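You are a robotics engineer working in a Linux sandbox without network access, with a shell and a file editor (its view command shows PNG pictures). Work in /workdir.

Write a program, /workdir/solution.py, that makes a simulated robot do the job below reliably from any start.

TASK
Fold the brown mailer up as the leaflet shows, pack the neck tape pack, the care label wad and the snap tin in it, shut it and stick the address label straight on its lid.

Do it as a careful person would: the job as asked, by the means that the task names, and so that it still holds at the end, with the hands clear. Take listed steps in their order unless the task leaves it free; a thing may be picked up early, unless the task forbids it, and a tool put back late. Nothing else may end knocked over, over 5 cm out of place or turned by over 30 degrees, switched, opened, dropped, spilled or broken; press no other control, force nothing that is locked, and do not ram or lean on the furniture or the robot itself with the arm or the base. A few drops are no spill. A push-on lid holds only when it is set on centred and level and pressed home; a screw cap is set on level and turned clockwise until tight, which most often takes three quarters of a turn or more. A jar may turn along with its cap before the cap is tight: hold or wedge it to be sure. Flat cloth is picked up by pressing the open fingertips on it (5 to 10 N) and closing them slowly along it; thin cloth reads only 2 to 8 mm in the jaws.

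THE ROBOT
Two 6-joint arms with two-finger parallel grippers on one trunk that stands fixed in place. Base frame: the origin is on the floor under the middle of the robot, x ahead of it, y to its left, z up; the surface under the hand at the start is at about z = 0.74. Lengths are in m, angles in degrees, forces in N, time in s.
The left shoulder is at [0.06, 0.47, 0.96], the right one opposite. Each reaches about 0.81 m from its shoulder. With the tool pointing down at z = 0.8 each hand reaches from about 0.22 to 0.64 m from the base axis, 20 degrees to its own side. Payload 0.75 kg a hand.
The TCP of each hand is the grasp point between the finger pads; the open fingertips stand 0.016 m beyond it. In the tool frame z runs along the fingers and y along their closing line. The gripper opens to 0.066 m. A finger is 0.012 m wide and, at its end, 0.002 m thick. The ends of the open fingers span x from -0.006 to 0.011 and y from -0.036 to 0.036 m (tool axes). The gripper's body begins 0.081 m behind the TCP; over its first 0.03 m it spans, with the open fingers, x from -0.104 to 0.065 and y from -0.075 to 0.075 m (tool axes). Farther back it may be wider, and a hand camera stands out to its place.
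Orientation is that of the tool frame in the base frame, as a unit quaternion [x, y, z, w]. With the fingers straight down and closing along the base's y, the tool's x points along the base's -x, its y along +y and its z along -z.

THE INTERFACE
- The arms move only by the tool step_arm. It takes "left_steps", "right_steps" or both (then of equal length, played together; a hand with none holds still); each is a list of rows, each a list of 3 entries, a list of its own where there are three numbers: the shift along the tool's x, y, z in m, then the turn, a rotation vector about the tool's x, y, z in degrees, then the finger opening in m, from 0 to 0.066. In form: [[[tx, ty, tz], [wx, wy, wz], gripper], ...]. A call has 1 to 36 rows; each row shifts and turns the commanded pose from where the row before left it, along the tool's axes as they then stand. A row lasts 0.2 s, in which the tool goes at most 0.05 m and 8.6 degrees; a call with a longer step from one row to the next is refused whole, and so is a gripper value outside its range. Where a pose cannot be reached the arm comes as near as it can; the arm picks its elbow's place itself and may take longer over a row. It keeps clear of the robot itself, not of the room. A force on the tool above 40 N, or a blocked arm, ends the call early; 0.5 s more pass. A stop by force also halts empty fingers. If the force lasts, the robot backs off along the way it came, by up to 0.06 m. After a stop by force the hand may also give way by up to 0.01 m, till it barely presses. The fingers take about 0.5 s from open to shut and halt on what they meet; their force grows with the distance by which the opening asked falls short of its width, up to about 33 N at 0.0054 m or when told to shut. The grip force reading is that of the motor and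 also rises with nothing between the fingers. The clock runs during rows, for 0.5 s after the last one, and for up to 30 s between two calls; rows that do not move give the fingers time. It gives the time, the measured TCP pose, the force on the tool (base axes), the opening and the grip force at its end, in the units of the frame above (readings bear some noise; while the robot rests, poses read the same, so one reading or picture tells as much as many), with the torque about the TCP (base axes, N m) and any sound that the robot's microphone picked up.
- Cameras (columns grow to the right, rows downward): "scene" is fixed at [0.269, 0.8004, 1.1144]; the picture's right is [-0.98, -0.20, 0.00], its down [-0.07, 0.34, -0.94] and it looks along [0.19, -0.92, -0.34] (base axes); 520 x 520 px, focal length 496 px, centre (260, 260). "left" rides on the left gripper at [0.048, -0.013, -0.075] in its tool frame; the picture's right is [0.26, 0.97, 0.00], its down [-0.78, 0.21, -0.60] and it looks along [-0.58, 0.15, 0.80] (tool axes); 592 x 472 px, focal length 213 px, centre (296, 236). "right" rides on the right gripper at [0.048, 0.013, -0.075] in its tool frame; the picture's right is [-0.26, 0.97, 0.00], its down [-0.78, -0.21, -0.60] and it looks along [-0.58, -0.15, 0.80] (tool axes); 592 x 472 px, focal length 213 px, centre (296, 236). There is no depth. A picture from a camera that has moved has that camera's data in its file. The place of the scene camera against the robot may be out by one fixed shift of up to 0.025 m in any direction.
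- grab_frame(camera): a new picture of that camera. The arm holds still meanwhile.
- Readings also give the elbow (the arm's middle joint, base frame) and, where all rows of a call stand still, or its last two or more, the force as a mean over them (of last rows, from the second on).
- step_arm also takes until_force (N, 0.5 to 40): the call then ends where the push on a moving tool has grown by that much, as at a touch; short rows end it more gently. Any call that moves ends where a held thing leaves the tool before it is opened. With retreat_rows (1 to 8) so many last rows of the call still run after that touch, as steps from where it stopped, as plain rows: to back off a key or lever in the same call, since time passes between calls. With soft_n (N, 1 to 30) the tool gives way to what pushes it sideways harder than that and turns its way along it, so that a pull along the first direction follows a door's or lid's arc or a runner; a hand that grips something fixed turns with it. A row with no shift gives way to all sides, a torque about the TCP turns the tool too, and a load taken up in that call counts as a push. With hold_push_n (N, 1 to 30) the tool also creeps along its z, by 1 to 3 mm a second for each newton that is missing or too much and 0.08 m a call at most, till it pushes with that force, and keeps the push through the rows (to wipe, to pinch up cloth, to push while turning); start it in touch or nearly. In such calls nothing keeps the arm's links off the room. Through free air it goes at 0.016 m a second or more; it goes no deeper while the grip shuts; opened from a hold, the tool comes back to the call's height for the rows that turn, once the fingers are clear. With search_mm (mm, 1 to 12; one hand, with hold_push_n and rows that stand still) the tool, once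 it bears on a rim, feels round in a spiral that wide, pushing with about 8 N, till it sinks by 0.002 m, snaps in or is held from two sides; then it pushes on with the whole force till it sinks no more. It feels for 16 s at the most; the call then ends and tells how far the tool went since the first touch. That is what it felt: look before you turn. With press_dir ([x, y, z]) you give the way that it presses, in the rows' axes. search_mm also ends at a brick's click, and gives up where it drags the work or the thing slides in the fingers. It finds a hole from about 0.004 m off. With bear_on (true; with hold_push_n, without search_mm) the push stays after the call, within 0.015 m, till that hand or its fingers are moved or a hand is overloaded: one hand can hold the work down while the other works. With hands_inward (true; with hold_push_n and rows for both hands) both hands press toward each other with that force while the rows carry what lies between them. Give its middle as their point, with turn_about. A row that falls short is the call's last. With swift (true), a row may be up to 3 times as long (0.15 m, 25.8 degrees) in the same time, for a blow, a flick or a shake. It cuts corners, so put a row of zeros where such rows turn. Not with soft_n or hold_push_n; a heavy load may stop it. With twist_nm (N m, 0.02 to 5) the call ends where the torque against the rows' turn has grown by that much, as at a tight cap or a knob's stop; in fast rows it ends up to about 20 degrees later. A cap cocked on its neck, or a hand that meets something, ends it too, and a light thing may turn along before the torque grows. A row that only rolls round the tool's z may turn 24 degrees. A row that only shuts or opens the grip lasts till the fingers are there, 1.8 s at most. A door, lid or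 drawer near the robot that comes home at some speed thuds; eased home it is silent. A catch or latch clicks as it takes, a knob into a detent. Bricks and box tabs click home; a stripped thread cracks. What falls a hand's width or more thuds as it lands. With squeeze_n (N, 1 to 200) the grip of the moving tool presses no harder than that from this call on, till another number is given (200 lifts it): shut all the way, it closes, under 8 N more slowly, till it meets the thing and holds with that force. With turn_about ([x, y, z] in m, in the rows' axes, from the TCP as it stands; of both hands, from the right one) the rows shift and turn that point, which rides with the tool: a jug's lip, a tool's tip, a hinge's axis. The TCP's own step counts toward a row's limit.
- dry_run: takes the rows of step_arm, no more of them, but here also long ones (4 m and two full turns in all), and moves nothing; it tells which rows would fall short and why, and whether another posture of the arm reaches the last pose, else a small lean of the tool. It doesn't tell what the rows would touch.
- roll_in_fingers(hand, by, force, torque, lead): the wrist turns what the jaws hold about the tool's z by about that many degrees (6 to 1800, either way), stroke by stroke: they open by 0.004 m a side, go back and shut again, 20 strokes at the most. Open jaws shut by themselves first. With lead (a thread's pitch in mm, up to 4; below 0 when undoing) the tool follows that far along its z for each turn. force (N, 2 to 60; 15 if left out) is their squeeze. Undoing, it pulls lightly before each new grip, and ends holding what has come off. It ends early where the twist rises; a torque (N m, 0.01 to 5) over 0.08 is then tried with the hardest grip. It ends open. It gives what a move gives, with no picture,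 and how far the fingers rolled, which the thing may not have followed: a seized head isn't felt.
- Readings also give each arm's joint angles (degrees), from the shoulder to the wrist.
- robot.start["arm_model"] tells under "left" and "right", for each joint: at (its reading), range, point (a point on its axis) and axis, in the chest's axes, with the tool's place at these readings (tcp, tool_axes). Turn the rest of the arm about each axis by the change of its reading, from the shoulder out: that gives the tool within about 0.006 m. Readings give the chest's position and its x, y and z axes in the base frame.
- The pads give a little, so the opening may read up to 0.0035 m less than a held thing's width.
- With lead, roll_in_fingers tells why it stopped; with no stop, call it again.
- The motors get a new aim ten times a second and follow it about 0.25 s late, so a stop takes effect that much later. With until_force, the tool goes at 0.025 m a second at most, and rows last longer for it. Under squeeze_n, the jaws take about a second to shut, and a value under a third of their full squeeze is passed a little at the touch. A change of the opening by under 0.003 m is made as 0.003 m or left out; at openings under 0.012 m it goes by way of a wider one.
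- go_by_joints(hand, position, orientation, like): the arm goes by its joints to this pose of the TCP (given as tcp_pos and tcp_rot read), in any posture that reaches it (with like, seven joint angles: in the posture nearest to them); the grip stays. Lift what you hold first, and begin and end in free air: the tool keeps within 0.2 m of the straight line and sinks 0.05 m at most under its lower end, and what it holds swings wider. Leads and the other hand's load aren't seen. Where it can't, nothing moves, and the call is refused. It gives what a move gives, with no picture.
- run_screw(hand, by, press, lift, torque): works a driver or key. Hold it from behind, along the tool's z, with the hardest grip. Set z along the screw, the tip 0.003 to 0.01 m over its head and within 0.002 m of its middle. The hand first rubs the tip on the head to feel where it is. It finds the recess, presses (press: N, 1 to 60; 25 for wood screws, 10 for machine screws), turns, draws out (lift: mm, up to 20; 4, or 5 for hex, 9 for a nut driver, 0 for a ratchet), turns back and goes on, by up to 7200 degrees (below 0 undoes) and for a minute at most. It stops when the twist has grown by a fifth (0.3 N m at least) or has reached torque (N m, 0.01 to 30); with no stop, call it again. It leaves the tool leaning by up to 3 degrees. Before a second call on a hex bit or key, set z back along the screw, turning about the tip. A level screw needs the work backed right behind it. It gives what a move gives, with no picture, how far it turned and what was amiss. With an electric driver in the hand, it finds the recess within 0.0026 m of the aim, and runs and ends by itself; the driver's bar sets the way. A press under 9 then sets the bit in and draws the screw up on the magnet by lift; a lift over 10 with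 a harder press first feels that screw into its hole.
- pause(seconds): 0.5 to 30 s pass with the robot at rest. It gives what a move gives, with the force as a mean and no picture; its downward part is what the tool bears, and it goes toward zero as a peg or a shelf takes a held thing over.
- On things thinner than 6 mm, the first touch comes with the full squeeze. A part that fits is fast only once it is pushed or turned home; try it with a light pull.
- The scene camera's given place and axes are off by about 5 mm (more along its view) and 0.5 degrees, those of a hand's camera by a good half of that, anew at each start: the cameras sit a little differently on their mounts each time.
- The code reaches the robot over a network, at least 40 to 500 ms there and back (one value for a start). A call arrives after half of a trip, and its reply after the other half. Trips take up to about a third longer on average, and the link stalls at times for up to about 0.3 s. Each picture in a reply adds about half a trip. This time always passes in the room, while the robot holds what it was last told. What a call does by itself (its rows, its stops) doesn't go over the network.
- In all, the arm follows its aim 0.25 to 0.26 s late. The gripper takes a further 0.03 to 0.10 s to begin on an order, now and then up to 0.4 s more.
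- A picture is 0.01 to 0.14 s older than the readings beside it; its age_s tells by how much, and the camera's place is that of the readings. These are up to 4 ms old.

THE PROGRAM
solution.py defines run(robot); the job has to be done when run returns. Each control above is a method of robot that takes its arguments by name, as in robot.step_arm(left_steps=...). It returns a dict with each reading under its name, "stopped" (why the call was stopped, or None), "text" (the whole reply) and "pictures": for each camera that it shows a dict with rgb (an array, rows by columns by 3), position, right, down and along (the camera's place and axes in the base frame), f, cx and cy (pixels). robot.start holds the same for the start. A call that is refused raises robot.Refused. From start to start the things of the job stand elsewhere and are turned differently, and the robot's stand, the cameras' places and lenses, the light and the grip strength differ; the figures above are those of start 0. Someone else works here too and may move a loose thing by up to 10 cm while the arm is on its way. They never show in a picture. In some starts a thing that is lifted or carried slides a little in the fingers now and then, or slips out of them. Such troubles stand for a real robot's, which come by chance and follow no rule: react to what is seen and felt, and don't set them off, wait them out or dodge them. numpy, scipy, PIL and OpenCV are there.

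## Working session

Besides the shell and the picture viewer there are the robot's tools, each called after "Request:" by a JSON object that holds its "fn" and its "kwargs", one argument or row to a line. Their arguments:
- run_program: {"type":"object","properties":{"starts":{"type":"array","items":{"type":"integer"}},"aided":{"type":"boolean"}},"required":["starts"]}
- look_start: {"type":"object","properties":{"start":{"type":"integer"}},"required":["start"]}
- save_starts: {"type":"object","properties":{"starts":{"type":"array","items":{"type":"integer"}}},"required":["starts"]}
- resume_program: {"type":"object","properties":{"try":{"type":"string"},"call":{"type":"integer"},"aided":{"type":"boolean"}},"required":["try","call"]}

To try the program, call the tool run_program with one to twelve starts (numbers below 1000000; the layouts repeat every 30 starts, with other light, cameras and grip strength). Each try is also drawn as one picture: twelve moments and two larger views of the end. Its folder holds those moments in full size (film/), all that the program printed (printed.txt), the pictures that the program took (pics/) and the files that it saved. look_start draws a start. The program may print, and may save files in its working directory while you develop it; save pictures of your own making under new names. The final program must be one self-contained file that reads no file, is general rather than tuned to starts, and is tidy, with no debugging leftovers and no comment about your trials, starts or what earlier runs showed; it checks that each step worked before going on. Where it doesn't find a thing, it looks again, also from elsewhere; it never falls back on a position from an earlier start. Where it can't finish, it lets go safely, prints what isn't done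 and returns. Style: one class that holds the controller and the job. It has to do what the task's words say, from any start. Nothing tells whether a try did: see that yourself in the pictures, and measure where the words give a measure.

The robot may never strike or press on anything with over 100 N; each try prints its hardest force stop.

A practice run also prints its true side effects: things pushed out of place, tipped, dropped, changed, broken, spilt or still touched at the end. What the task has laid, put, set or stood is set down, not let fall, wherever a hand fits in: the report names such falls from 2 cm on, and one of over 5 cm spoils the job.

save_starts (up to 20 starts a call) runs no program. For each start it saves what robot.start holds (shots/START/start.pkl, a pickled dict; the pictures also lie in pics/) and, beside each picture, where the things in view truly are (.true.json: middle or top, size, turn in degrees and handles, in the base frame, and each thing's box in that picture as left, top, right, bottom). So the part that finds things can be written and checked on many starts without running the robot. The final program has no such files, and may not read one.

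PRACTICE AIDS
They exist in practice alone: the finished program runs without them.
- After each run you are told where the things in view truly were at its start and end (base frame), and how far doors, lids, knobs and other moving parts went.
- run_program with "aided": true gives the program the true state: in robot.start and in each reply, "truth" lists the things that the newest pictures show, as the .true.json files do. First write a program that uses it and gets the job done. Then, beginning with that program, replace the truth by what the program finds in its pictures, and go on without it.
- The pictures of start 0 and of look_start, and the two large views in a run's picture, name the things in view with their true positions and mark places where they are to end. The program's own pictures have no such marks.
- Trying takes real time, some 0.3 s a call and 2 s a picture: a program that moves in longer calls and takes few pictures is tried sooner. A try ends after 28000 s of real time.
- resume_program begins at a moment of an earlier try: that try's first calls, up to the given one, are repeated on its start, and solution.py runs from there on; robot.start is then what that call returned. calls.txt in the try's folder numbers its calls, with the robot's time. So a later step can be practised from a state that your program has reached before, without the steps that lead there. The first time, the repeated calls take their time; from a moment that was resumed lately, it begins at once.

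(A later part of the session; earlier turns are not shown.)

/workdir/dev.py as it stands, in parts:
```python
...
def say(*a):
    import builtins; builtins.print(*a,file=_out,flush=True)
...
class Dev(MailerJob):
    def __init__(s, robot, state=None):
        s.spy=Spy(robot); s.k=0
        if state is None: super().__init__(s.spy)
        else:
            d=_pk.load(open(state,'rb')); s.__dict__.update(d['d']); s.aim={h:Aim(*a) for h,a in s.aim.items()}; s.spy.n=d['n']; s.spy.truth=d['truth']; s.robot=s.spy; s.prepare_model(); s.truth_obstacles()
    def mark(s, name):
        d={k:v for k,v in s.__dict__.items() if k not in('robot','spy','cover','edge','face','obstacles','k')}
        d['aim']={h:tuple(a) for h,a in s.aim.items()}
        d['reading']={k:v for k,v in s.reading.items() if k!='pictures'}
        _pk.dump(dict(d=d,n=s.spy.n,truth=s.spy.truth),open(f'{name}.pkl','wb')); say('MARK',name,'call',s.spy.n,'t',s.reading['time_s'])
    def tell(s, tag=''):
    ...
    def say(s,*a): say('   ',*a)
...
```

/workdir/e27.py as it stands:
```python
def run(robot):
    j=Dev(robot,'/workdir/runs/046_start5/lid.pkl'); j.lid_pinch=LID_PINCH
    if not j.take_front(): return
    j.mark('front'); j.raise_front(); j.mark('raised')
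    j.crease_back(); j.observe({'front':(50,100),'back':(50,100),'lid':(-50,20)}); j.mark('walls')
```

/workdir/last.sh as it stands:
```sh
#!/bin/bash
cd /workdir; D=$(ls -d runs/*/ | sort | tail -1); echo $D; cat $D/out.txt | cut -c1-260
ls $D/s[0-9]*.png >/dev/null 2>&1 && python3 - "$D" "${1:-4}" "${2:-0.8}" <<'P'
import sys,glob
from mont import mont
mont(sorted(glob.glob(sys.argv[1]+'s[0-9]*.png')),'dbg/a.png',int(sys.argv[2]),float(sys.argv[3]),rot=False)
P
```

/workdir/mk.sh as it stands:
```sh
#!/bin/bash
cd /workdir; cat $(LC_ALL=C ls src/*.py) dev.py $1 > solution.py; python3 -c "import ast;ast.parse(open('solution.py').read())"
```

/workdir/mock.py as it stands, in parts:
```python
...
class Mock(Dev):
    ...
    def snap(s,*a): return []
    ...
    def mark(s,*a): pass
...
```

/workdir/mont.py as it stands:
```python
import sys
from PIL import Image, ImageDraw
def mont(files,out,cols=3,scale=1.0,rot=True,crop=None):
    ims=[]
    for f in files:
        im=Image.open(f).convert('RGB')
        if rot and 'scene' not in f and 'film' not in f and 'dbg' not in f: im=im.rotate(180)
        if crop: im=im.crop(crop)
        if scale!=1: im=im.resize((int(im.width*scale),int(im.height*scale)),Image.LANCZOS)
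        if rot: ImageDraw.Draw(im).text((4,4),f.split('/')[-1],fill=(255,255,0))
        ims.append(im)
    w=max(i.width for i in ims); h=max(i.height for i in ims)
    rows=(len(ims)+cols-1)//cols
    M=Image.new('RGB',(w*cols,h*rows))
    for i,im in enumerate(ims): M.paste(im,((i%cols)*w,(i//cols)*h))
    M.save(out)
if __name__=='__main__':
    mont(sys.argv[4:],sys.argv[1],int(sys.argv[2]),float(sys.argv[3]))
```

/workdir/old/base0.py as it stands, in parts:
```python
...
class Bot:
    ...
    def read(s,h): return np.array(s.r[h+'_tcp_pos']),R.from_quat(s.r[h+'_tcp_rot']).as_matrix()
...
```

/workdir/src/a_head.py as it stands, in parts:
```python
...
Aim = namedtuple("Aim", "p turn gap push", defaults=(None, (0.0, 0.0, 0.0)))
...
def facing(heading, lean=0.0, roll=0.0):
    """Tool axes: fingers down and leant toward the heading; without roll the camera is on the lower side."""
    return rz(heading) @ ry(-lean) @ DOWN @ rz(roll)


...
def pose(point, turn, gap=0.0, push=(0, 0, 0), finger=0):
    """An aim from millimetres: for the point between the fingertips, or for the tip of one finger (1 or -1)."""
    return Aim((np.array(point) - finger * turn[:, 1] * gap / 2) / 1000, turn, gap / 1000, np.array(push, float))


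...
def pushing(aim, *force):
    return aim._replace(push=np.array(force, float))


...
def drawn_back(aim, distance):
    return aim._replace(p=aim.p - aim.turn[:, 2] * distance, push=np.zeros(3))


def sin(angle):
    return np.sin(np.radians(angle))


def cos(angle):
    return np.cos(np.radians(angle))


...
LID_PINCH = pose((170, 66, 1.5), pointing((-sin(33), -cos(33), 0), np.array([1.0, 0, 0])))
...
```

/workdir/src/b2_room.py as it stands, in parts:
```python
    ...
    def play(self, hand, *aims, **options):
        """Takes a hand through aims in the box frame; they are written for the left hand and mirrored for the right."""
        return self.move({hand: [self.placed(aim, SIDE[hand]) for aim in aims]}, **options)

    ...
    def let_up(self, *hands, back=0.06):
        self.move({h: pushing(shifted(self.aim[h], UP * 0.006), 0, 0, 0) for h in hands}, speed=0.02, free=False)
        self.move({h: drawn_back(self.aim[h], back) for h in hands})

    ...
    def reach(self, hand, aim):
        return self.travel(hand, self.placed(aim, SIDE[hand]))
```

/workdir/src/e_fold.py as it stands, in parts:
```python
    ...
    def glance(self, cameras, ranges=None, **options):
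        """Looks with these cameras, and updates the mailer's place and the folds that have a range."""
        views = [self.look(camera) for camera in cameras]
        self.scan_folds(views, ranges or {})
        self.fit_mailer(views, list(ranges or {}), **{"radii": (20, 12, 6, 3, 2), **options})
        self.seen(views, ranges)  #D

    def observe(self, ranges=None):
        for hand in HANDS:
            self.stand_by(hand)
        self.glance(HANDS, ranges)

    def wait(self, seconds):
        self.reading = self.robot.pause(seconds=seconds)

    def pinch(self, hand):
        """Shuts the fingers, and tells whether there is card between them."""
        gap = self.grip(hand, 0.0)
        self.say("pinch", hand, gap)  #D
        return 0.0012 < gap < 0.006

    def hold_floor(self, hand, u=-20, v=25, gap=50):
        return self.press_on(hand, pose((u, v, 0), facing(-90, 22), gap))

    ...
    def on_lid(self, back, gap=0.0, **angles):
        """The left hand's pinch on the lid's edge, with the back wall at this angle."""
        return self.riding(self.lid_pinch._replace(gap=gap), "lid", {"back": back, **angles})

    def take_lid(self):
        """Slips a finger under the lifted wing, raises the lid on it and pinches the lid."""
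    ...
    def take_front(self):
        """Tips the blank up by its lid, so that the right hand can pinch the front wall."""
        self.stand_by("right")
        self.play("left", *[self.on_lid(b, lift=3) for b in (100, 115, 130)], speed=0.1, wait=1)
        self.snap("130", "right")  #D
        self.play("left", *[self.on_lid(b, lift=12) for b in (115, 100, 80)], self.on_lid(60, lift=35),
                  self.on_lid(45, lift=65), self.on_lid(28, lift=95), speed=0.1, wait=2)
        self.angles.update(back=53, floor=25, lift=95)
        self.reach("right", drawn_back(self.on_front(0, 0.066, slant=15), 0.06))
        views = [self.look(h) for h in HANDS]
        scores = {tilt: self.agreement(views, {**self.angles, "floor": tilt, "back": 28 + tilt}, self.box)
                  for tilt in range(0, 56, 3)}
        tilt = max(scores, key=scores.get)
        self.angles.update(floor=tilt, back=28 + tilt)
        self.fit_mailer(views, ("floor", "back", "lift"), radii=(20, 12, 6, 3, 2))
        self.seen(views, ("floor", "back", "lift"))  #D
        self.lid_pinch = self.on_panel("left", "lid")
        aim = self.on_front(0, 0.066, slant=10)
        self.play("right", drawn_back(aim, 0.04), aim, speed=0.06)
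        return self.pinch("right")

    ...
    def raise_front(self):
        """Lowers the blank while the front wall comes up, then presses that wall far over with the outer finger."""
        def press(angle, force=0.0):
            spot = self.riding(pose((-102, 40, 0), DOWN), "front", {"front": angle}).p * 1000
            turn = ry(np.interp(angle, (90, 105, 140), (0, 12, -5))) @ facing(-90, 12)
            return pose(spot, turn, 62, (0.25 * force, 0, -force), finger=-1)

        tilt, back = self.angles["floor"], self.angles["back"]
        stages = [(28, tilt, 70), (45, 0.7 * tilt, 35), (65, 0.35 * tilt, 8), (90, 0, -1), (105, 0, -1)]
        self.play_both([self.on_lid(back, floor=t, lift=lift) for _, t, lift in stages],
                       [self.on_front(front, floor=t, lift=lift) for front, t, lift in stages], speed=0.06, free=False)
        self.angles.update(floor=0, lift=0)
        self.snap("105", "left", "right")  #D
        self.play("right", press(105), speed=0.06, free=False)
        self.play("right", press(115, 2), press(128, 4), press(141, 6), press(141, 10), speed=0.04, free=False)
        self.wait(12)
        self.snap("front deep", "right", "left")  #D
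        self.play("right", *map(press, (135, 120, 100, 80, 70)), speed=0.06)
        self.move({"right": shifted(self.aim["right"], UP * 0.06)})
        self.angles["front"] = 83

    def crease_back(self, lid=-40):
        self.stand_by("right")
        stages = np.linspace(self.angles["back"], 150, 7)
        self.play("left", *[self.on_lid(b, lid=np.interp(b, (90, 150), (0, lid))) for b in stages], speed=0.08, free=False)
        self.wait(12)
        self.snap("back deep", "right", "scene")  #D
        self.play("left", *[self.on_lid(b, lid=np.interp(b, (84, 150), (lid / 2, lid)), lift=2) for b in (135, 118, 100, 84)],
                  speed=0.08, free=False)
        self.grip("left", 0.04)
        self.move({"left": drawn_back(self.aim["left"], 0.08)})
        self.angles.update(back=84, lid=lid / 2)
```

```bash
cd /workdir && python3 - <<'P'
s=open('src/e_fold.py').read()
a=s.index('        self.play("left", *[self.on_lid(b, lift=3)'); b=s.index('        self.reach("right", drawn_back(self.on_front')
s=s[:a]+'''        self.play("left", self.on_lid(100), self.on_lid(120, lid=-8), pushing(self.on_lid(138, lid=-18), 0, 0, -5),
                  speed=0.08, wait=5, free=False)
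        self.snap("138", "right")  #D
        self.play("left", self.on_lid(120, lid=-8, lift=5), self.on_lid(100, lift=12), self.on_lid(80, lift=20),
                  self.on_lid(60, lift=45), self.on_lid(48, lift=70), self.on_lid(36, lift=90), speed=0.1, wait=2)
        self.angles.update(back=61, floor=25, lift=90)
'''+s[b:]
s=s.replace('"back": 28 + tilt','"back": 36 + tilt').replace("back=28 + tilt","back=36 + tilt")
s=s.replace("stages = [(28, tilt, 70), (45, 0.7 * tilt, 35), (65, 0.35 * tilt, 8),","stages = [(25, 0.85 * tilt, 70), (45, 0.6 * tilt, 38), (65, 0.3 * tilt, 10),")
a=s.index('        stages = np.linspace(self.angles["back"], 150, 7)'); b=s.index('        self.wait(12)\n        self.snap("back deep"')
s=s[:a]+'''        self.play("left", *[pushing(self.on_lid(back, lid=share * lid), 0, 0, -10 * share ** 2)
                            for back, share in ((80, 0), (100, 0.15), (115, 0.45), (130, 0.75), (141, 1))], speed=0.06, free=False)
'''+s[b:]
s=s.replace("np.interp(b, (84, 150)","np.interp(b, (84, 141)").replace("lid=-40):","lid=-45):")
open('src/e_fold.py','w').write(s)
P
python3 mock.py e27.py && ./mk.sh e27.py
```

```text
mock ok
```

Request:
{"fn": "resume_program", "kwargs": {
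  "try": "046_start5",
  "call": 77,
  "aided": true
}}

```text
start 5: the program crashed; ended at 154 s after 9 calls; force stops 0; side effects: tp box front is still touched; tp box lid is still touched; tp box left dust is still touched; picture: runs/047_start5/film.png
truly, at the start (base frame, m): brown mailer middle [0.35, 0.013, 0.741], turned -90.0 degrees; neck tape pack middle [0.432, 0.344, 0.756], turned 131.0 degrees; brown mailer inside top [0.354, 0.013, 0.743], turned -90.0 degrees; care label wad middle [0.531, 0.441, 0.757], turned 138.0 degrees; snap tin middle [0.48, 0.397, 0.757], turned 134.0 degrees; address label middle [0.355, -0.283, 0.816], turned -94.0 degrees; brown mailer front wall middle [0.263, 0.013, 0.741], turned to 0.0 degrees (shut 90.0, open 0.0); brown mailer right front ear middle [0.263, -0.102, 0.741], turned to -0.0 degrees (shut 90.0, open 0.0); trim board middle [0.481, 0.392, 0.744], turned 134.0 degrees; brown mailer right outer wall middle [0.35, -0.112, 0.741], turned to -0.0 degrees (shut 90.0, open 0.0); brown mailer left front ear middle [0.264, 0.128, 0.741], turned to -0.0 degrees (shut 90.0, open 0.0); brown mailer right wall top middle [0.35, -0.147, 0.741], turned to 0.0 degrees (shut 90.0, open 0.0); brown mailer back wall middle [0.439, 0.013, 0.741], turned to -0.0 degrees (shut 90.0, open 0.0); brown mailer left outer wall middle [0.351, 0.138, 0.741], turned to -0.0 degrees (shut 90.0, open 0.0); brown mailer right back ear middle [0.437, -0.102, 0.741], turned to 0.0 degrees (shut 90.0, open 0.0); brown mailer right inner wall middle [0.35, -0.181, 0.741], turned to 0.0 degrees (shut 90.0, open 0.0)
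truly, at the end (base frame, m): brown mailer middle [0.346, 0.014, 0.847], turned -92.0 degrees; brown mailer inside top [0.351, 0.014, 0.847], turned -92.0 degrees; address label middle [0.355, -0.283, 0.816], turned -94.0 degrees; brown mailer left lid wing middle [0.497, 0.115, 0.901], turned to 1.7 degrees (shut 90.0, open 0.0); brown mailer front wall middle [0.264, 0.017, 0.877], turned to 7.5 degrees (shut 90.0, open 0.0); brown mailer right front ear middle [0.262, -0.098, 0.877], turned to 0.2 degrees (shut 90.0, open 0.0); brown mailer left back ear middle [0.427, 0.127, 0.848], turned to 0.0 degrees (shut 90.0, open 0.0); brown mailer lid middle [0.494, 0.01, 0.9], turned to -1.4 degrees (shut 90.0, open 0.0); brown mailer tuck flap middle [0.561, 0.008, 0.949], turned to 0.0 degrees (shut 90.0, open 0.0); brown mailer back wall middle [0.425, 0.012, 0.849], turned to 55.3 degrees (shut 90.0, open 0.0); brown mailer right outer wall middle [0.343, -0.111, 0.847], turned to 0.0 degrees (shut 90.0, open 0.0); brown mailer left outer wall middle [0.35, 0.139, 0.847], turned to 0.1 degrees (shut 90.0, open 0.0); brown mailer left front ear middle [0.269, 0.132, 0.877], turned to 0.4 degrees (shut 90.0, open 0.0); brown mailer right wall top middle [0.342, -0.145, 0.847], turned to -0.0 degrees (shut 90.0, open 0.0); brown mailer left wall top middle [0.351, 0.174, 0.847], turned to -0.0 degrees (shut 90.0, open 0.0); brown mailer left inner wall middle [0.352, 0.208, 0.847], turned to -0.0 degrees (shut 90.0, open 0.0)
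truly, parts that move: brown mailer front wall turns from 90 (shut) to 0 (open) degrees: 0 at the start, 0 to 7.5 on the way, 7.5 at the end; brown mailer right front ear turns from 90 (shut) to 0 (open) degrees: -0 at the start, -0 to 0.2 on the way, 0.2 at the end; brown mailer right outer wall turns from 90 (shut) to 0 (open) degrees: -0 at the start, -0 to 0.2 on the way, 0 at the end; brown mailer left front ear turns from 90 (shut) to 0 (open) degrees: -0 at the start, -0 to 0.4 on the way, 0.4 at the end; brown mailer right wall top turns from 90 (shut) to 0 (open) degrees: 0 at the start, 0 to 0 on the way, -0 at the end; brown mailer back wall turns from 90 (shut) to 0 (open) degrees: -0 at the start, -0 to 126.6 on the way, 55.3 at the end; brown mailer left outer wall turns from 90 (shut) to 0 (open) degrees: -0 at the start, -0 to 0.1 on the way, 0.1 at the end; brown mailer right back ear turns from 90 (shut) to 0 (open) degrees: 0 at the start, 0 to 0 on the way, 0 at the end
Traceback (most recent call last):
  File "solution.py", line 1048, in run
    j.mark('front'); j.raise_front(); j.mark('raised')
    ~~~~~~^^^^^^^^^
  File "solution.py", line 1013, in mark
    _pk.dump(dict(d=d,n=s.spy.n,truth=s.spy.truth),open(f'{name}.pkl','wb')); say('MARK',name,'call',s.spy.n,'t',s.reading['time_s'])
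    ~~~~~~~~^^^^^^^^^^^^^^^^^^^^^^^^^^^^^^^^^^^^^^^^^^^^^^^^^^^^^^^^^^^^^^^^
_pickle.PicklingError: Can't pickle <class '<run_path>.Aim'>: import of module '<run_path>' failed
```

```bash
cd /workdir && ./last.sh 5 0.65
```

```text
runs/047_start5/
[80] 138 box [0.325, 0.008, 0.741] -3 t0 F=1? B=127 L=-4 lw=3 | l[-17.2  60.8  91.2] F[ 0  0 11] r[ -22.4 -191.8  168.5] F[ 6  4 -2]
[84] see box [0.346, 0.014, 0.848] -2 t18 F=1 B=55 L=-1 lw=2 | l[145.3  79.1 156. ] F[-9  3  1] r[-131.3  -39.   195.4] F[ 0 -8  1]
      fit [344.8  15.6  -1.5] {'floor': 18.4, 'back': 54.5, 'lift': 90.3}
    pinch right 0.0025
```

```bash
cd /workdir && python3 - <<'P'
s=open('dev.py').read()
s=s.replace("""        d['aim']={h:tuple(a) for h,a in s.aim.items()}
""","""        d['aim']={h:tuple(a) for h,a in s.aim.items()}
        d={k:('Aim',)+tuple(v) if isinstance(v,Aim) else v for k,v in d.items()}
""").replace("s.__dict__.update(d['d']);","s.__dict__.update({k:Aim(*v[1:]) if isinstance(v,tuple) and isinstance(v[0],str) and v[0]=='Aim' else v for k,v in d['d'].items()});")
open('dev.py','w').write(s)
P
cat > e28.py <<'P'
def run(robot):
    j=self=Dev(robot,'/workdir/runs/046_start5/wing.pkl'); j.lid_pinch=LID_PINCH
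    def fork(v, angle, lift=2, lean=52):
        return pose((56.6 + 113.4 * cos(angle), v, lift + 113.4 * sin(angle)), facing(-90, lean, 90 + 0.95 * angle), 40, finger=-1)
    self.hold_floor("right", -25)
    self.reach("left", fork(160, 0, 50, 40))
    self.play("left", fork(145, 0, 5, 40), speed=0.08); j.snap('0','right')
    self.play("left", fork(108, 0, 5, 40), fork(100, 6, 3, 40), speed=0.05); j.snap('6','right','left')
    self.play("left", fork(90, 13, lean=44), fork(76, 20), speed=0.08); j.snap('20','right','left')
    self.play("left", *[fork(66, a) for a in (28, 45)], speed=0.08); j.snap('45','right','left')
    self.play("left", *[fork(66, a) for a in (60, 75, 85)], speed=0.08); j.snap('85','right','left')
    self.play("left", self.on_lid(78, 0.04), speed=0.05); j.snap('pin','right','left')
    held = self.pinch("left"); j.snap('shut','right','left')
    self.angles["back"] = 78
    self.let_up("right"); j.snap('free','right')
P
./mk.sh e28.py
```

```text
(no output)
```

Request:
{"fn": "resume_program", "kwargs": {
  "try": "046_start5",
  "call": 64,
  "aided": true
}}

```text
start 5: the program ran to its end; ended at 137 s after 29 calls; force stops 0; side effects: tp box lid is still touched; tp box left dust is still touched; picture: runs/048_start5/film.png
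truly, at the start (base frame, m): brown mailer middle [0.35, 0.013, 0.741], turned -90.0 degrees; neck tape pack middle [0.432, 0.344, 0.756], turned 131.0 degrees; brown mailer inside top [0.354, 0.013, 0.743], turned -90.0 degrees; care label wad middle [0.531, 0.441, 0.757], turned 138.0 degrees; snap tin middle [0.48, 0.397, 0.757], turned 134.0 degrees; address label middle [0.355, -0.283, 0.816], turned -94.0 degrees; brown mailer front wall middle [0.263, 0.013, 0.741], turned to 0.0 degrees (shut 90.0, open 0.0); brown mailer right front ear middle [0.263, -0.102, 0.741], turned to -0.0 degrees (shut 90.0, open 0.0); trim board middle [0.481, 0.392, 0.744], turned 134.0 degrees; brown mailer right outer wall middle [0.35, -0.112, 0.741], turned to -0.0 degrees (shut 90.0, open 0.0); brown mailer left front ear middle [0.264, 0.128, 0.741], turned to -0.0 degrees (shut 90.0, open 0.0); brown mailer right wall top middle [0.35, -0.147, 0.741], turned to 0.0 degrees (shut 90.0, open 0.0); brown mailer back wall middle [0.439, 0.013, 0.741], turned to -0.0 degrees (shut 90.0, open 0.0); brown mailer left outer wall middle [0.351, 0.138, 0.741], turned to -0.0 degrees (shut 90.0, open 0.0); brown mailer right back ear middle [0.437, -0.102, 0.741], turned to 0.0 degrees (shut 90.0, open 0.0); brown mailer right inner wall middle [0.35, -0.181, 0.741], turned to 0.0 degrees (shut 90.0, open 0.0)
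truly, at the end (base frame, m): brown mailer middle [0.333, 0.02, 0.743], turned -93.0 degrees; neck tape pack middle [0.432, 0.344, 0.756], turned 131.0 degrees; brown mailer inside top [0.337, 0.02, 0.745], turned -93.0 degrees; care label wad middle [0.531, 0.441, 0.757], turned 138.0 degrees; snap tin middle [0.48, 0.397, 0.757], turned 134.0 degrees; address label middle [0.355, -0.283, 0.816], turned -94.0 degrees; brown mailer left lid wing middle [0.423, 0.12, 0.859], turned to 7.5 degrees (shut 90.0, open 0.0); brown mailer lid middle [0.421, 0.015, 0.858], turned to 4.2 degrees (shut 90.0, open 0.0); brown mailer left back ear middle [0.404, 0.131, 0.773], turned to 0.0 degrees (shut 90.0, open 0.0); brown mailer back wall middle [0.399, 0.016, 0.774], turned to 71.4 degrees (shut 90.0, open 0.0); brown mailer right outer wall middle [0.326, -0.105, 0.743], turned to 0.2 degrees (shut 90.0, open 0.0); brown mailer front wall middle [0.245, 0.024, 0.742], turned to 1.0 degrees (shut 90.0, open 0.0); brown mailer right back ear middle [0.392, -0.098, 0.773], turned to 0.0 degrees (shut 90.0, open 0.0); brown mailer tuck flap middle [0.44, 0.014, 0.938], turned to 0.0 degrees (shut 90.0, open 0.0); brown mailer right front ear middle [0.24, -0.091, 0.742], turned to 0.2 degrees (shut 90.0, open 0.0); brown mailer right lid wing middle [0.415, -0.09, 0.858], turned to 0.1 degrees (shut 90.0, open 0.0)
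truly, parts that move: brown mailer front wall turns from 90 (shut) to 0 (open) degrees: 0 at the start, 0 to 1 on the way, 1 at the end; brown mailer right front ear turns from 90 (shut) to 0 (open) degrees: -0 at the start, -0 to 0.2 on the way, 0.2 at the end; brown mailer right outer wall turns from 90 (shut) to 0 (open) degrees: -0 at the start, -0 to 0.2 on the way, 0.2 at the end; brown mailer left front ear turns from 90 (shut) to 0 (open) degrees: -0 at the start, -0 to -0 on the way, 0 at the end; brown mailer right wall top turns from 90 (shut) to 0 (open) degrees: 0 at the start, 0 to 0 on the way, -0 at the end; brown mailer back wall turns from 90 (shut) to 0 (open) degrees: -0 at the start, -0 to 87.4 on the way, 71.4 at the end; brown mailer left outer wall turns from 90 (shut) to 0 (open) degrees: -0 at the start, -0 to 0.1 on the way, 0.1 at the end; brown mailer right back ear turns from 90 (shut) to 0 (open) degrees: 0 at the start, 0 to 0 on the way, 0 at the end
```

```bash
cd /workdir && ./last.sh 5 0.65
```

```text
runs/048_start5/
[72] 0 box [0.34, 0.025, 0.741] -1 t0 lw=18 | l[168.4 129.8  19.5] F[-8  3  3] r[-26.1 -25.    8.2] F[ 4  6 15]
[75] 6 box [0.34, 0.025, 0.741] -2 t0 B=1 lw=38 | l[168.9  85.9  25.2] F[-2  2 -6] r[-26.2 -25.2   8.4] F[ 4  6 15]
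[78] 20 box [0.342, 0.023, 0.741] -3 t0 B=12 L=6 lw=39 | l[161.2  72.2  51.8] F[11 -2 -7] r[-24.6 -26.6   8.4] F[ 3  1 17]
[81] 45 box [0.344, 0.021, 0.741] -5 t0 B=42 L=8 lw=29 | l[128.5  62.2  90.9] F[12 -1 -6] r[-23.7 -27.4   8.4] F[ 3  3 17]
[84] 85 box [0.344, 0.021, 0.741] -5 t0 B=87 L=7 lw=20 | l[ 46.2  62.6 119.6] F[ 8 -4 -5] r[-23.9 -27.4   8.5] F[ 3  3 17]
[87] pin box [0.344, 0.021, 0.741] -5 t0 B=71 L=4 lw=20 | l[ 78.8  64.3 112.2] F[-7  2  2] r[-23.9 -27.4   8.5] F[ 4  3 17]
    pinch left 0.0025
[90] shut box [0.343, 0.022, 0.742] -4 t0 B=81 L=-1 lw=9 | l[ 81.6  66.2 112.1] F[-2  3  0] r[-24.8 -27.5   8.2] F[ 3  2 18]
[93] free box [0.333, 0.02, 0.743] -3 t1 F=1 B=71 L=4 lw=8 | l[ 81.3  65.7 112. ] F[-2  2  3] r[-26.1 -46.3  66.7] F[ 5  8 -4]
```

View /workdir/dbg/a.png

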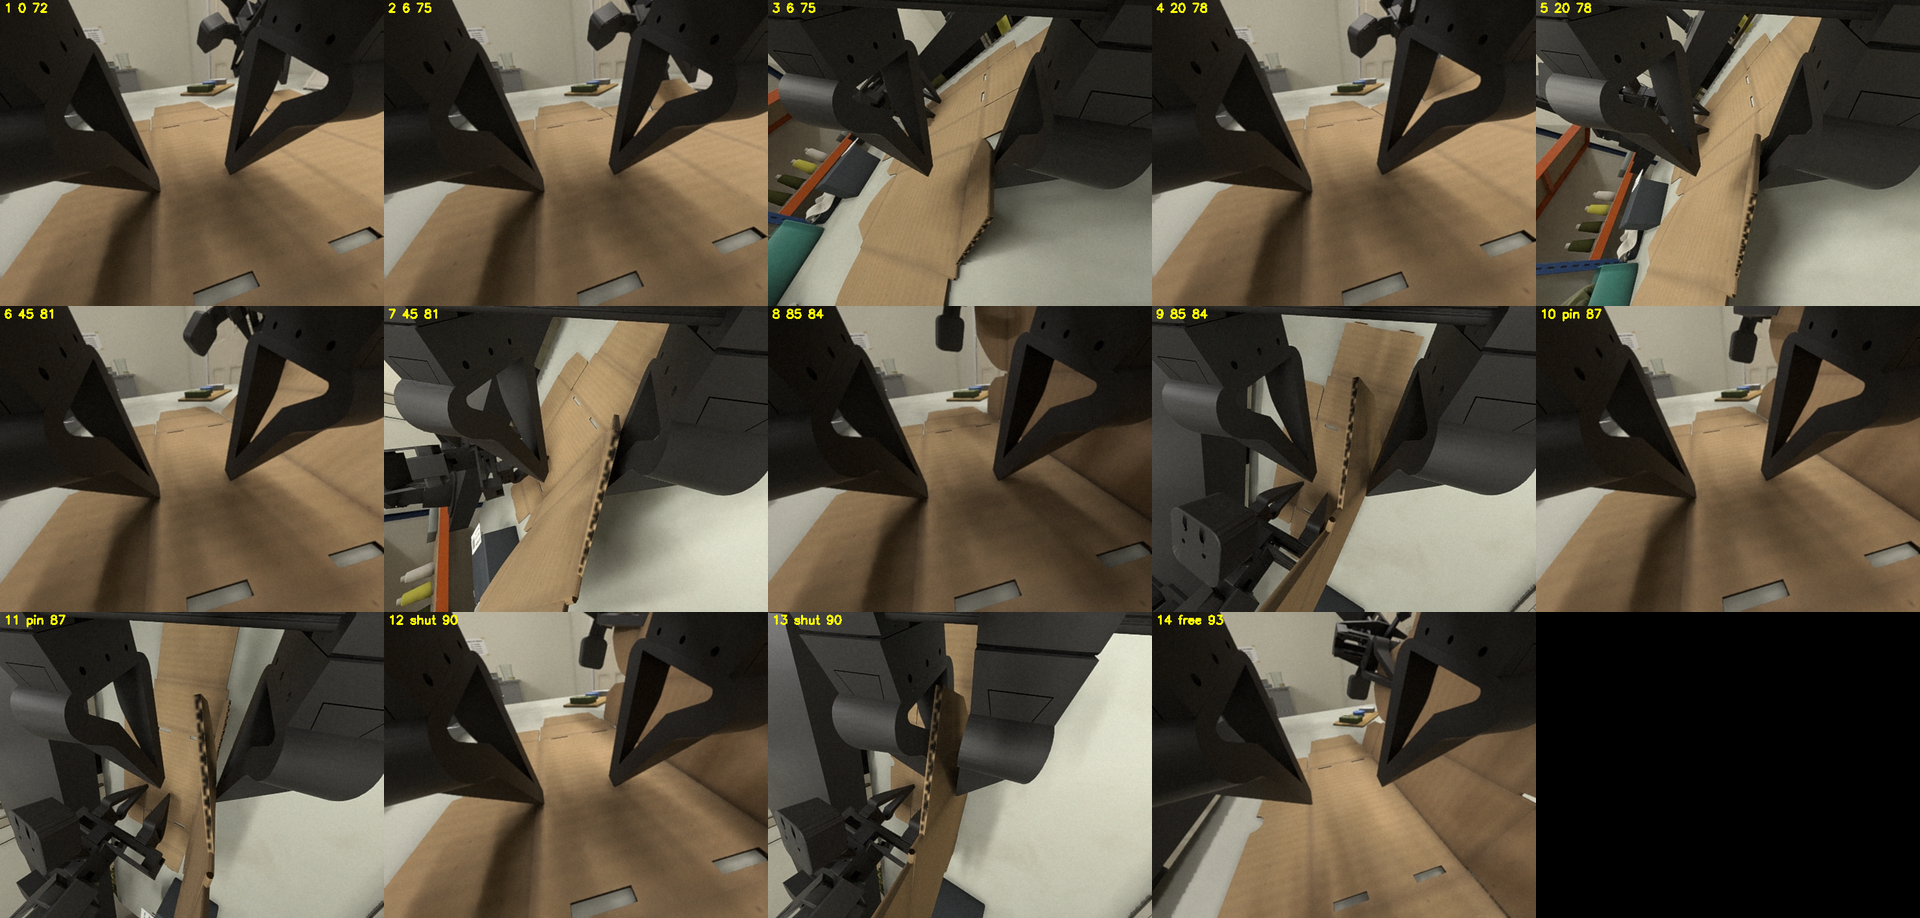

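```bash
cd /workdir && python3 - <<'P'
s=open('src/e_fold.py').read()
a=s.index('        self.play("left", fork(90, 13'); b=s.index('        self.let_up("right")\n        return held')
s=s[:a]+'''        self.play("left", fork(90, 13, lean=44), fork(76, 20), *[fork(64, a) for a in (28, 45, 60, 78)], speed=0.08)
        self.angles.update({"back": 79, "lid": 7, "left wing": 20})
        self.glance(["right"])
        self.play("left", self.on_lid(64, 0.04), speed=0.05)
        held = self.pinch("left")
        self.angles.update({"back": 64, "lid": 0, "left wing": 4})
'''+s[b:]
s=s.replace('self.play("left", self.on_lid(100), self.on_lid(120, lid=-8), pushing','self.play("left", self.on_lid(82), self.on_lid(100), self.on_lid(120, lid=-8), pushing')
open('src/e_fold.py','w').write(s)
P
cat > e27.py <<'P'
def run(robot):
    j=Dev(robot,'/workdir/runs/046_start5/wing.pkl')
    if not j.take_lid(): return
    j.mark('lid')
    if not j.take_front(): return
    j.mark('front'); j.raise_front(); j.mark('raised')
    j.crease_back(); j.observe({'front':(50,100),'back':(50,100),'lid':(-50,20)}); j.mark('walls')
P
python3 mock.py e27.py && ./mk.sh e27.py
```

```text
mock ok
```

Request:
{"fn": "resume_program", "kwargs": {
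  "try": "046_start5",
  "call": 64,
  "aided": true
}}

```text
start 5: the program crashed; ended at 139 s after 17 calls; force stops 0; side effects: tp box lid is still touched; tp box left dust is still touched; picture: runs/049_start5/film.png
truly, at the start (base frame, m): brown mailer middle [0.35, 0.013, 0.741], turned -90.0 degrees; neck tape pack middle [0.432, 0.344, 0.756], turned 131.0 degrees; brown mailer inside top [0.354, 0.013, 0.743], turned -90.0 degrees; care label wad middle [0.531, 0.441, 0.757], turned 138.0 degrees; snap tin middle [0.48, 0.397, 0.757], turned 134.0 degrees; address label middle [0.355, -0.283, 0.816], turned -94.0 degrees; brown mailer front wall middle [0.263, 0.013, 0.741], turned to 0.0 degrees (shut 90.0, open 0.0); brown mailer right front ear middle [0.263, -0.102, 0.741], turned to -0.0 degrees (shut 90.0, open 0.0); trim board middle [0.481, 0.392, 0.744], turned 134.0 degrees; brown mailer right outer wall middle [0.35, -0.112, 0.741], turned to -0.0 degrees (shut 90.0, open 0.0); brown mailer left front ear middle [0.264, 0.128, 0.741], turned to -0.0 degrees (shut 90.0, open 0.0); brown mailer right wall top middle [0.35, -0.147, 0.741], turned to 0.0 degrees (shut 90.0, open 0.0); brown mailer back wall middle [0.439, 0.013, 0.741], turned to -0.0 degrees (shut 90.0, open 0.0); brown mailer left outer wall middle [0.351, 0.138, 0.741], turned to -0.0 degrees (shut 90.0, open 0.0); brown mailer right back ear middle [0.437, -0.102, 0.741], turned to 0.0 degrees (shut 90.0, open 0.0); brown mailer right inner wall middle [0.35, -0.181, 0.741], turned to 0.0 degrees (shut 90.0, open 0.0)
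truly, at the end (base frame, m): brown mailer middle [0.333, 0.013, 0.741], turned -97.0 degrees; neck tape pack middle [0.432, 0.344, 0.756], turned 131.0 degrees; brown mailer inside top [0.337, 0.013, 0.743], turned -97.0 degrees; care label wad middle [0.531, 0.441, 0.757], turned 138.0 degrees; snap tin middle [0.48, 0.397, 0.757], turned 134.0 degrees; address label middle [0.355, -0.283, 0.816], turned -94.0 degrees; brown mailer left lid wing middle [0.328, 0.119, 0.834], turned to 5.6 degrees (shut 90.0, open 0.0); brown mailer lid middle [0.318, 0.015, 0.835], turned to -7.3 degrees (shut 90.0, open 0.0); brown mailer left back ear middle [0.382, 0.123, 0.764], turned to 0.0 degrees (shut 90.0, open 0.0); brown mailer left outer wall middle [0.347, 0.137, 0.742], turned to 0.1 degrees (shut 90.0, open 0.0); brown mailer tuck flap middle [0.273, 0.02, 0.905], turned to 0.0 degrees (shut 90.0, open 0.0); brown mailer back wall middle [0.368, 0.009, 0.766], turned to 130.5 degrees (shut 90.0, open 0.0); brown mailer left front ear middle [0.26, 0.137, 0.742], turned to 0.3 degrees (shut 90.0, open 0.0); brown mailer left wall top middle [0.351, 0.172, 0.742], turned to -0.0 degrees (shut 90.0, open 0.0); brown mailer right lid wing middle [0.306, -0.09, 0.836], turned to 0.1 degrees (shut 90.0, open 0.0); brown mailer front wall middle [0.245, 0.023, 0.742], turned to 1.0 degrees (shut 90.0, open 0.0)
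truly, parts that move: brown mailer front wall turns from 90 (shut) to 0 (open) degrees: 0 at the start, 0 to 1 on the way, 1 at the end; brown mailer right front ear turns from 90 (shut) to 0 (open) degrees: -0 at the start, -0 to -0 on the way, 0 at the end; brown mailer right outer wall turns from 90 (shut) to 0 (open) degrees: -0 at the start, -0 to -0 on the way, 0 at the end; brown mailer left front ear turns from 90 (shut) to 0 (open) degrees: -0 at the start, -0 to 0.3 on the way, 0.3 at the end; brown mailer right wall top turns from 90 (shut) to 0 (open) degrees: 0 at the start, 0 to 0 on the way, -0 at the end; brown mailer back wall turns from 90 (shut) to 0 (open) degrees: -0 at the start, -0 to 130.5 on the way, 130.5 at the end; brown mailer left outer wall turns from 90 (shut) to 0 (open) degrees: -0 at the start, -0 to 0.1 on the way, 0.1 at the end; brown mailer right back ear turns from 90 (shut) to 0 (open) degrees: 0 at the start, 0 to 0 on the way, 0 at the end
Traceback (most recent call last):
  File "solution.py", line 1052, in run
    if not j.take_front(): return
           ~~~~~~~~~~~~^^
  File "solution.py", line 925, in take_front
    self.play("left", self.on_lid(120, lid=-8, lift=5), self.on_lid(100, lift=12), self.on_lid(80, lift=20),
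    ~~~~~~~~~^^^^^^^^^^^^^^^^^^^^^^^^^^^^^^^^^^^^^^^^^^^^^^^^^^^^^^^^^^^^^^^^^^^^^^^^^^^^^^^^^^^^^^^^^^^^^^^
  File "solution.py", line 404, in play
    return self.move({hand: [self.placed(aim, SIDE[hand]) for aim in aims]}, **options)
           ~~~~~~~~~^^^^^^^^^^^^^^^^^^^^^^^^^^^^^^^^^^^^^^^^^^^^^^^^^^^^^^^^^^^^^^^^^^^
  File "solution.py", line 345, in move
    self.rows_to(h, steps[h][::2] + steps[h][-1:])
    ~~~~~~~~~~~~^^^^^^^^^^^^^^^^^^^^^^^^^^^^^^^^^^
  File "solution.py", line 315, in rows_to
    raise Setback(f"the {hand} hand cannot reach {np.round(aim.p, 3)}")
<run_path>.Setback: the left hand cannot reach [0.5 0.1 0.9]
```

```bash
cd /workdir && ./last.sh 5 0.65
```

```text
runs/049_start5/
[74] see box [0.345, 0.02, 0.741] -6 t0 B=82 L=7 lw=20 | l[ 51.7  70.7 115.1] F[ 9 -3 -4] r[-27.1 -24.    8.3] F[ 3  4 16]
      fit [347.2  21.9  -5.7] {}
    pinch left 0.0019
MARK lid call 78 t 131.5
[81] 138 box [0.333, 0.013, 0.741] -7 t0 F=1 B=130 L=-7 lw=6 | l[-19.2  59.9  89.7] F[-2 -2 14] r[ -22.9 -194.6  168.1] F[ 4  4 -1]
```

```bash
cd /workdir && cat > wrap.py <<'P'
_run=run
def run(robot):
    import traceback
    try: _run(robot)
    except SystemExit: say('EXIT')
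    except Exception as e: say('ERROR',repr(e)[:200],' > '.join(f'{f.name}:{f.lineno}' for f in traceback.extract_tb(e.__traceback__)[1:]))
P
sed -i 's/dev.py $1 >/dev.py $1 wrap.py >/' mk.sh
cat > e27.py <<'P'
def run(robot):
    j=Dev(robot,'/workdir/runs/049_start5/lid.pkl'); j.box=np.array([0.33,0.04,0])
    if not j.take_front(): return
    j.mark('front'); j.box=np.array([0.33,0.04,0]); j.raise_front(); j.mark('raised')
    j.crease_back(); j.observe({'front':(50,100),'back':(50,100),'lid':(-50,20)}); j.mark('walls')
P
python3 mock.py e27.py && ./mk.sh e27.py
```

```text
mock ok
```

Request:
{"fn": "resume_program", "kwargs": {
  "try": "049_start5",
  "call": 78,
  "aided": true
}}

```text
start 5: the program ran to its end; ended at 211 s after 31 calls; force stops 0; side effects: none; picture: runs/050_start5/film.png
truly, at the start (base frame, m): brown mailer middle [0.35, 0.013, 0.741], turned -90.0 degrees; neck tape pack middle [0.432, 0.344, 0.756], turned 131.0 degrees; brown mailer inside top [0.354, 0.013, 0.743], turned -90.0 degrees; care label wad middle [0.531, 0.441, 0.757], turned 138.0 degrees; snap tin middle [0.48, 0.397, 0.757], turned 134.0 degrees; address label middle [0.355, -0.283, 0.816], turned -94.0 degrees; brown mailer front wall middle [0.263, 0.013, 0.741], turned to 0.0 degrees (shut 90.0, open 0.0); brown mailer right front ear middle [0.263, -0.102, 0.741], turned to -0.0 degrees (shut 90.0, open 0.0); trim board middle [0.481, 0.392, 0.744], turned 134.0 degrees; brown mailer right outer wall middle [0.35, -0.112, 0.741], turned to -0.0 degrees (shut 90.0, open 0.0); brown mailer left front ear middle [0.264, 0.128, 0.741], turned to -0.0 degrees (shut 90.0, open 0.0); brown mailer right wall top middle [0.35, -0.147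, 0.741], turned to 0.0 degrees (shut 90.0, open 0.0); brown mailer back wall middle [0.439, 0.013, 0.741], turned to -0.0 degrees (shut 90.0, open 0.0); brown mailer left outer wall middle [0.351, 0.138, 0.741], turned to -0.0 degrees (shut 90.0, open 0.0); brown mailer right back ear middle [0.437, -0.102, 0.741], turned to 0.0 degrees (shut 90.0, open 0.0); brown mailer right inner wall middle [0.35, -0.181, 0.741], turned to 0.0 degrees (shut 90.0, open 0.0)
truly, at the end (base frame, m): brown mailer middle [0.326, 0.037, 0.741], turned -89.0 degrees; neck tape pack middle [0.432, 0.344, 0.756], turned 131.0 degrees; brown mailer inside top [0.33, 0.037, 0.743], turned -89.0 degrees; snap tin middle [0.48, 0.397, 0.757], turned 134.0 degrees; address label middle [0.355, -0.283, 0.816], turned -94.0 degrees; brown mailer left lid wing middle [0.424, 0.143, 0.851], turned to 12.9 degrees (shut 90.0, open 0.0); brown mailer right lid wing middle [0.43, -0.067, 0.848], turned to 0.1 degrees (shut 90.0, open 0.0); brown mailer left front ear middle [0.264, 0.151, 0.771], turned to -0.8 degrees (shut 90.0, open 0.0); brown mailer right front ear middle [0.266, -0.078, 0.771], turned to -0.8 degrees (shut 90.0, open 0.0); brown mailer left inner wall middle [0.324, 0.231, 0.742], turned to -0.0 degrees (shut 90.0, open 0.0); brown mailer right inner wall middle [0.328, -0.157, 0.742], turned to -0.0 degrees (shut 90.0, open 0.0); brown mailer left wall top middle [0.324, 0.197, 0.742], turned to 0.0 degrees (shut 90.0, open 0.0); brown mailer right wall top middle [0.328, -0.123, 0.742], turned to -0.0 degrees (shut 90.0, open 0.0); brown mailer left back ear middle [0.389, 0.153, 0.771], turned to -0.4 degrees (shut 90.0, open 0.0); brown mailer right back ear middle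 [0.391, -0.077, 0.771], turned to -0.4 degrees (shut 90.0, open 0.0); brown mailer left outer wall middle [0.324, 0.162, 0.742], turned to 0.3 degrees (shut 90.0, open 0.0)
truly, parts that move: brown mailer front wall turns from 90 (shut) to 0 (open) degrees: 0 at the start, 0 to 140.1 on the way, 82.8 at the end; brown mailer right front ear turns from 90 (shut) to 0 (open) degrees: -0 at the start, -7.5 to 0.1 on the way, -0.8 at the end; brown mailer right outer wall turns from 90 (shut) to 0 (open) degrees: -0 at the start, -0 to 0.8 on the way, 0.1 at the end; brown mailer left front ear turns from 90 (shut) to 0 (open) degrees: -0 at the start, -0.8 to 0.5 on the way, -0.8 at the end; brown mailer right wall top turns from 90 (shut) to 0 (open) degrees: 0 at the start, 0 to 0 on the way, -0 at the end; brown mailer back wall turns from 90 (shut) to 0 (open) degrees: -0 at the start, -0 to 141.1 on the way, 75.7 at the end; brown mailer left outer wall turns from 90 (shut) to 0 (open) degrees: -0 at the start, -0 to 0.8 on the way, 0.3 at the end; brown mailer right back ear turns from 90 (shut) to 0 (open) degrees: 0 at the start, -0.4 to 0 on the way, -0.4 at the end
```

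```bash
cd /workdir && ./last.sh 5 0.65
```

```text
runs/050_start5/
[81] 138 box [0.318, 0.028, 0.741] -1 t0 F=1 B=132 L=-8 lw=6 | l[-18.6  58.3  88.3] F[ 0 -4 12] r[ -22.1 -192.4  167.2] F[ 4  4 -2]
[85] see box [0.334, 0.037, 0.848] 0 t20 F=1 B=58 L=-1 lw=6 | l[145.6  69.3 156. ] F[-7  2  1] r[-131.7  -50.4  196.9] F[ 0 -9  0]
      fit [332.2  38.5  -0. ] {'floor': 20.6, 'back': 57.1, 'lift': 88.2}
    pinch right 0.0025
MARK front call 87 t 153.4
[90] 105 box [0.332, 0.039, 0.742] 0 t0 F=102 B=62 L=-5 ro=1 lw=6 | l[116.2  69.2  97.6] F[ 9 -3 -5] r[-43.1 -39.9  46.9] F[-4 -8  5]
[95] front deep box [0.338, 0.036, 0.742] 1 t0 F=140 B=66 L=-7 rfe=-8 lw=5 | l[115.8  68.5 100.2] F[ 5 -1 -5] r[  6.4 -45.1  26.3] F[-3  4 12]
MARK raised call 97 t 178.2
[102] back deep box [0.312, 0.037, 0.742] -2 t0 F=83 B=141 L=-44 lfe=-1 lbe=-10 rfe=-1? lw=7 | l[-10.   66.7  84. ] F[-2 -4 14] r[ -17.8 -194.2  169.8] F[ 3  2 -1]
[109] see box [0.326, 0.037, 0.741] 1 t0 F=83? B=76? L=-20? lfe=-1 rfe=-1 lw=13 | l[-18.3 190.9 169.3] F[ 6 -2 -1] r[ -19.9 -192.5  170.8] F[ 1 -1 -2]
      fit [328.6  39.3   0.7] {'front': 82.7, 'back': 75.8, 'lid': -20.3}
MARK walls call 109 t 209.8
```

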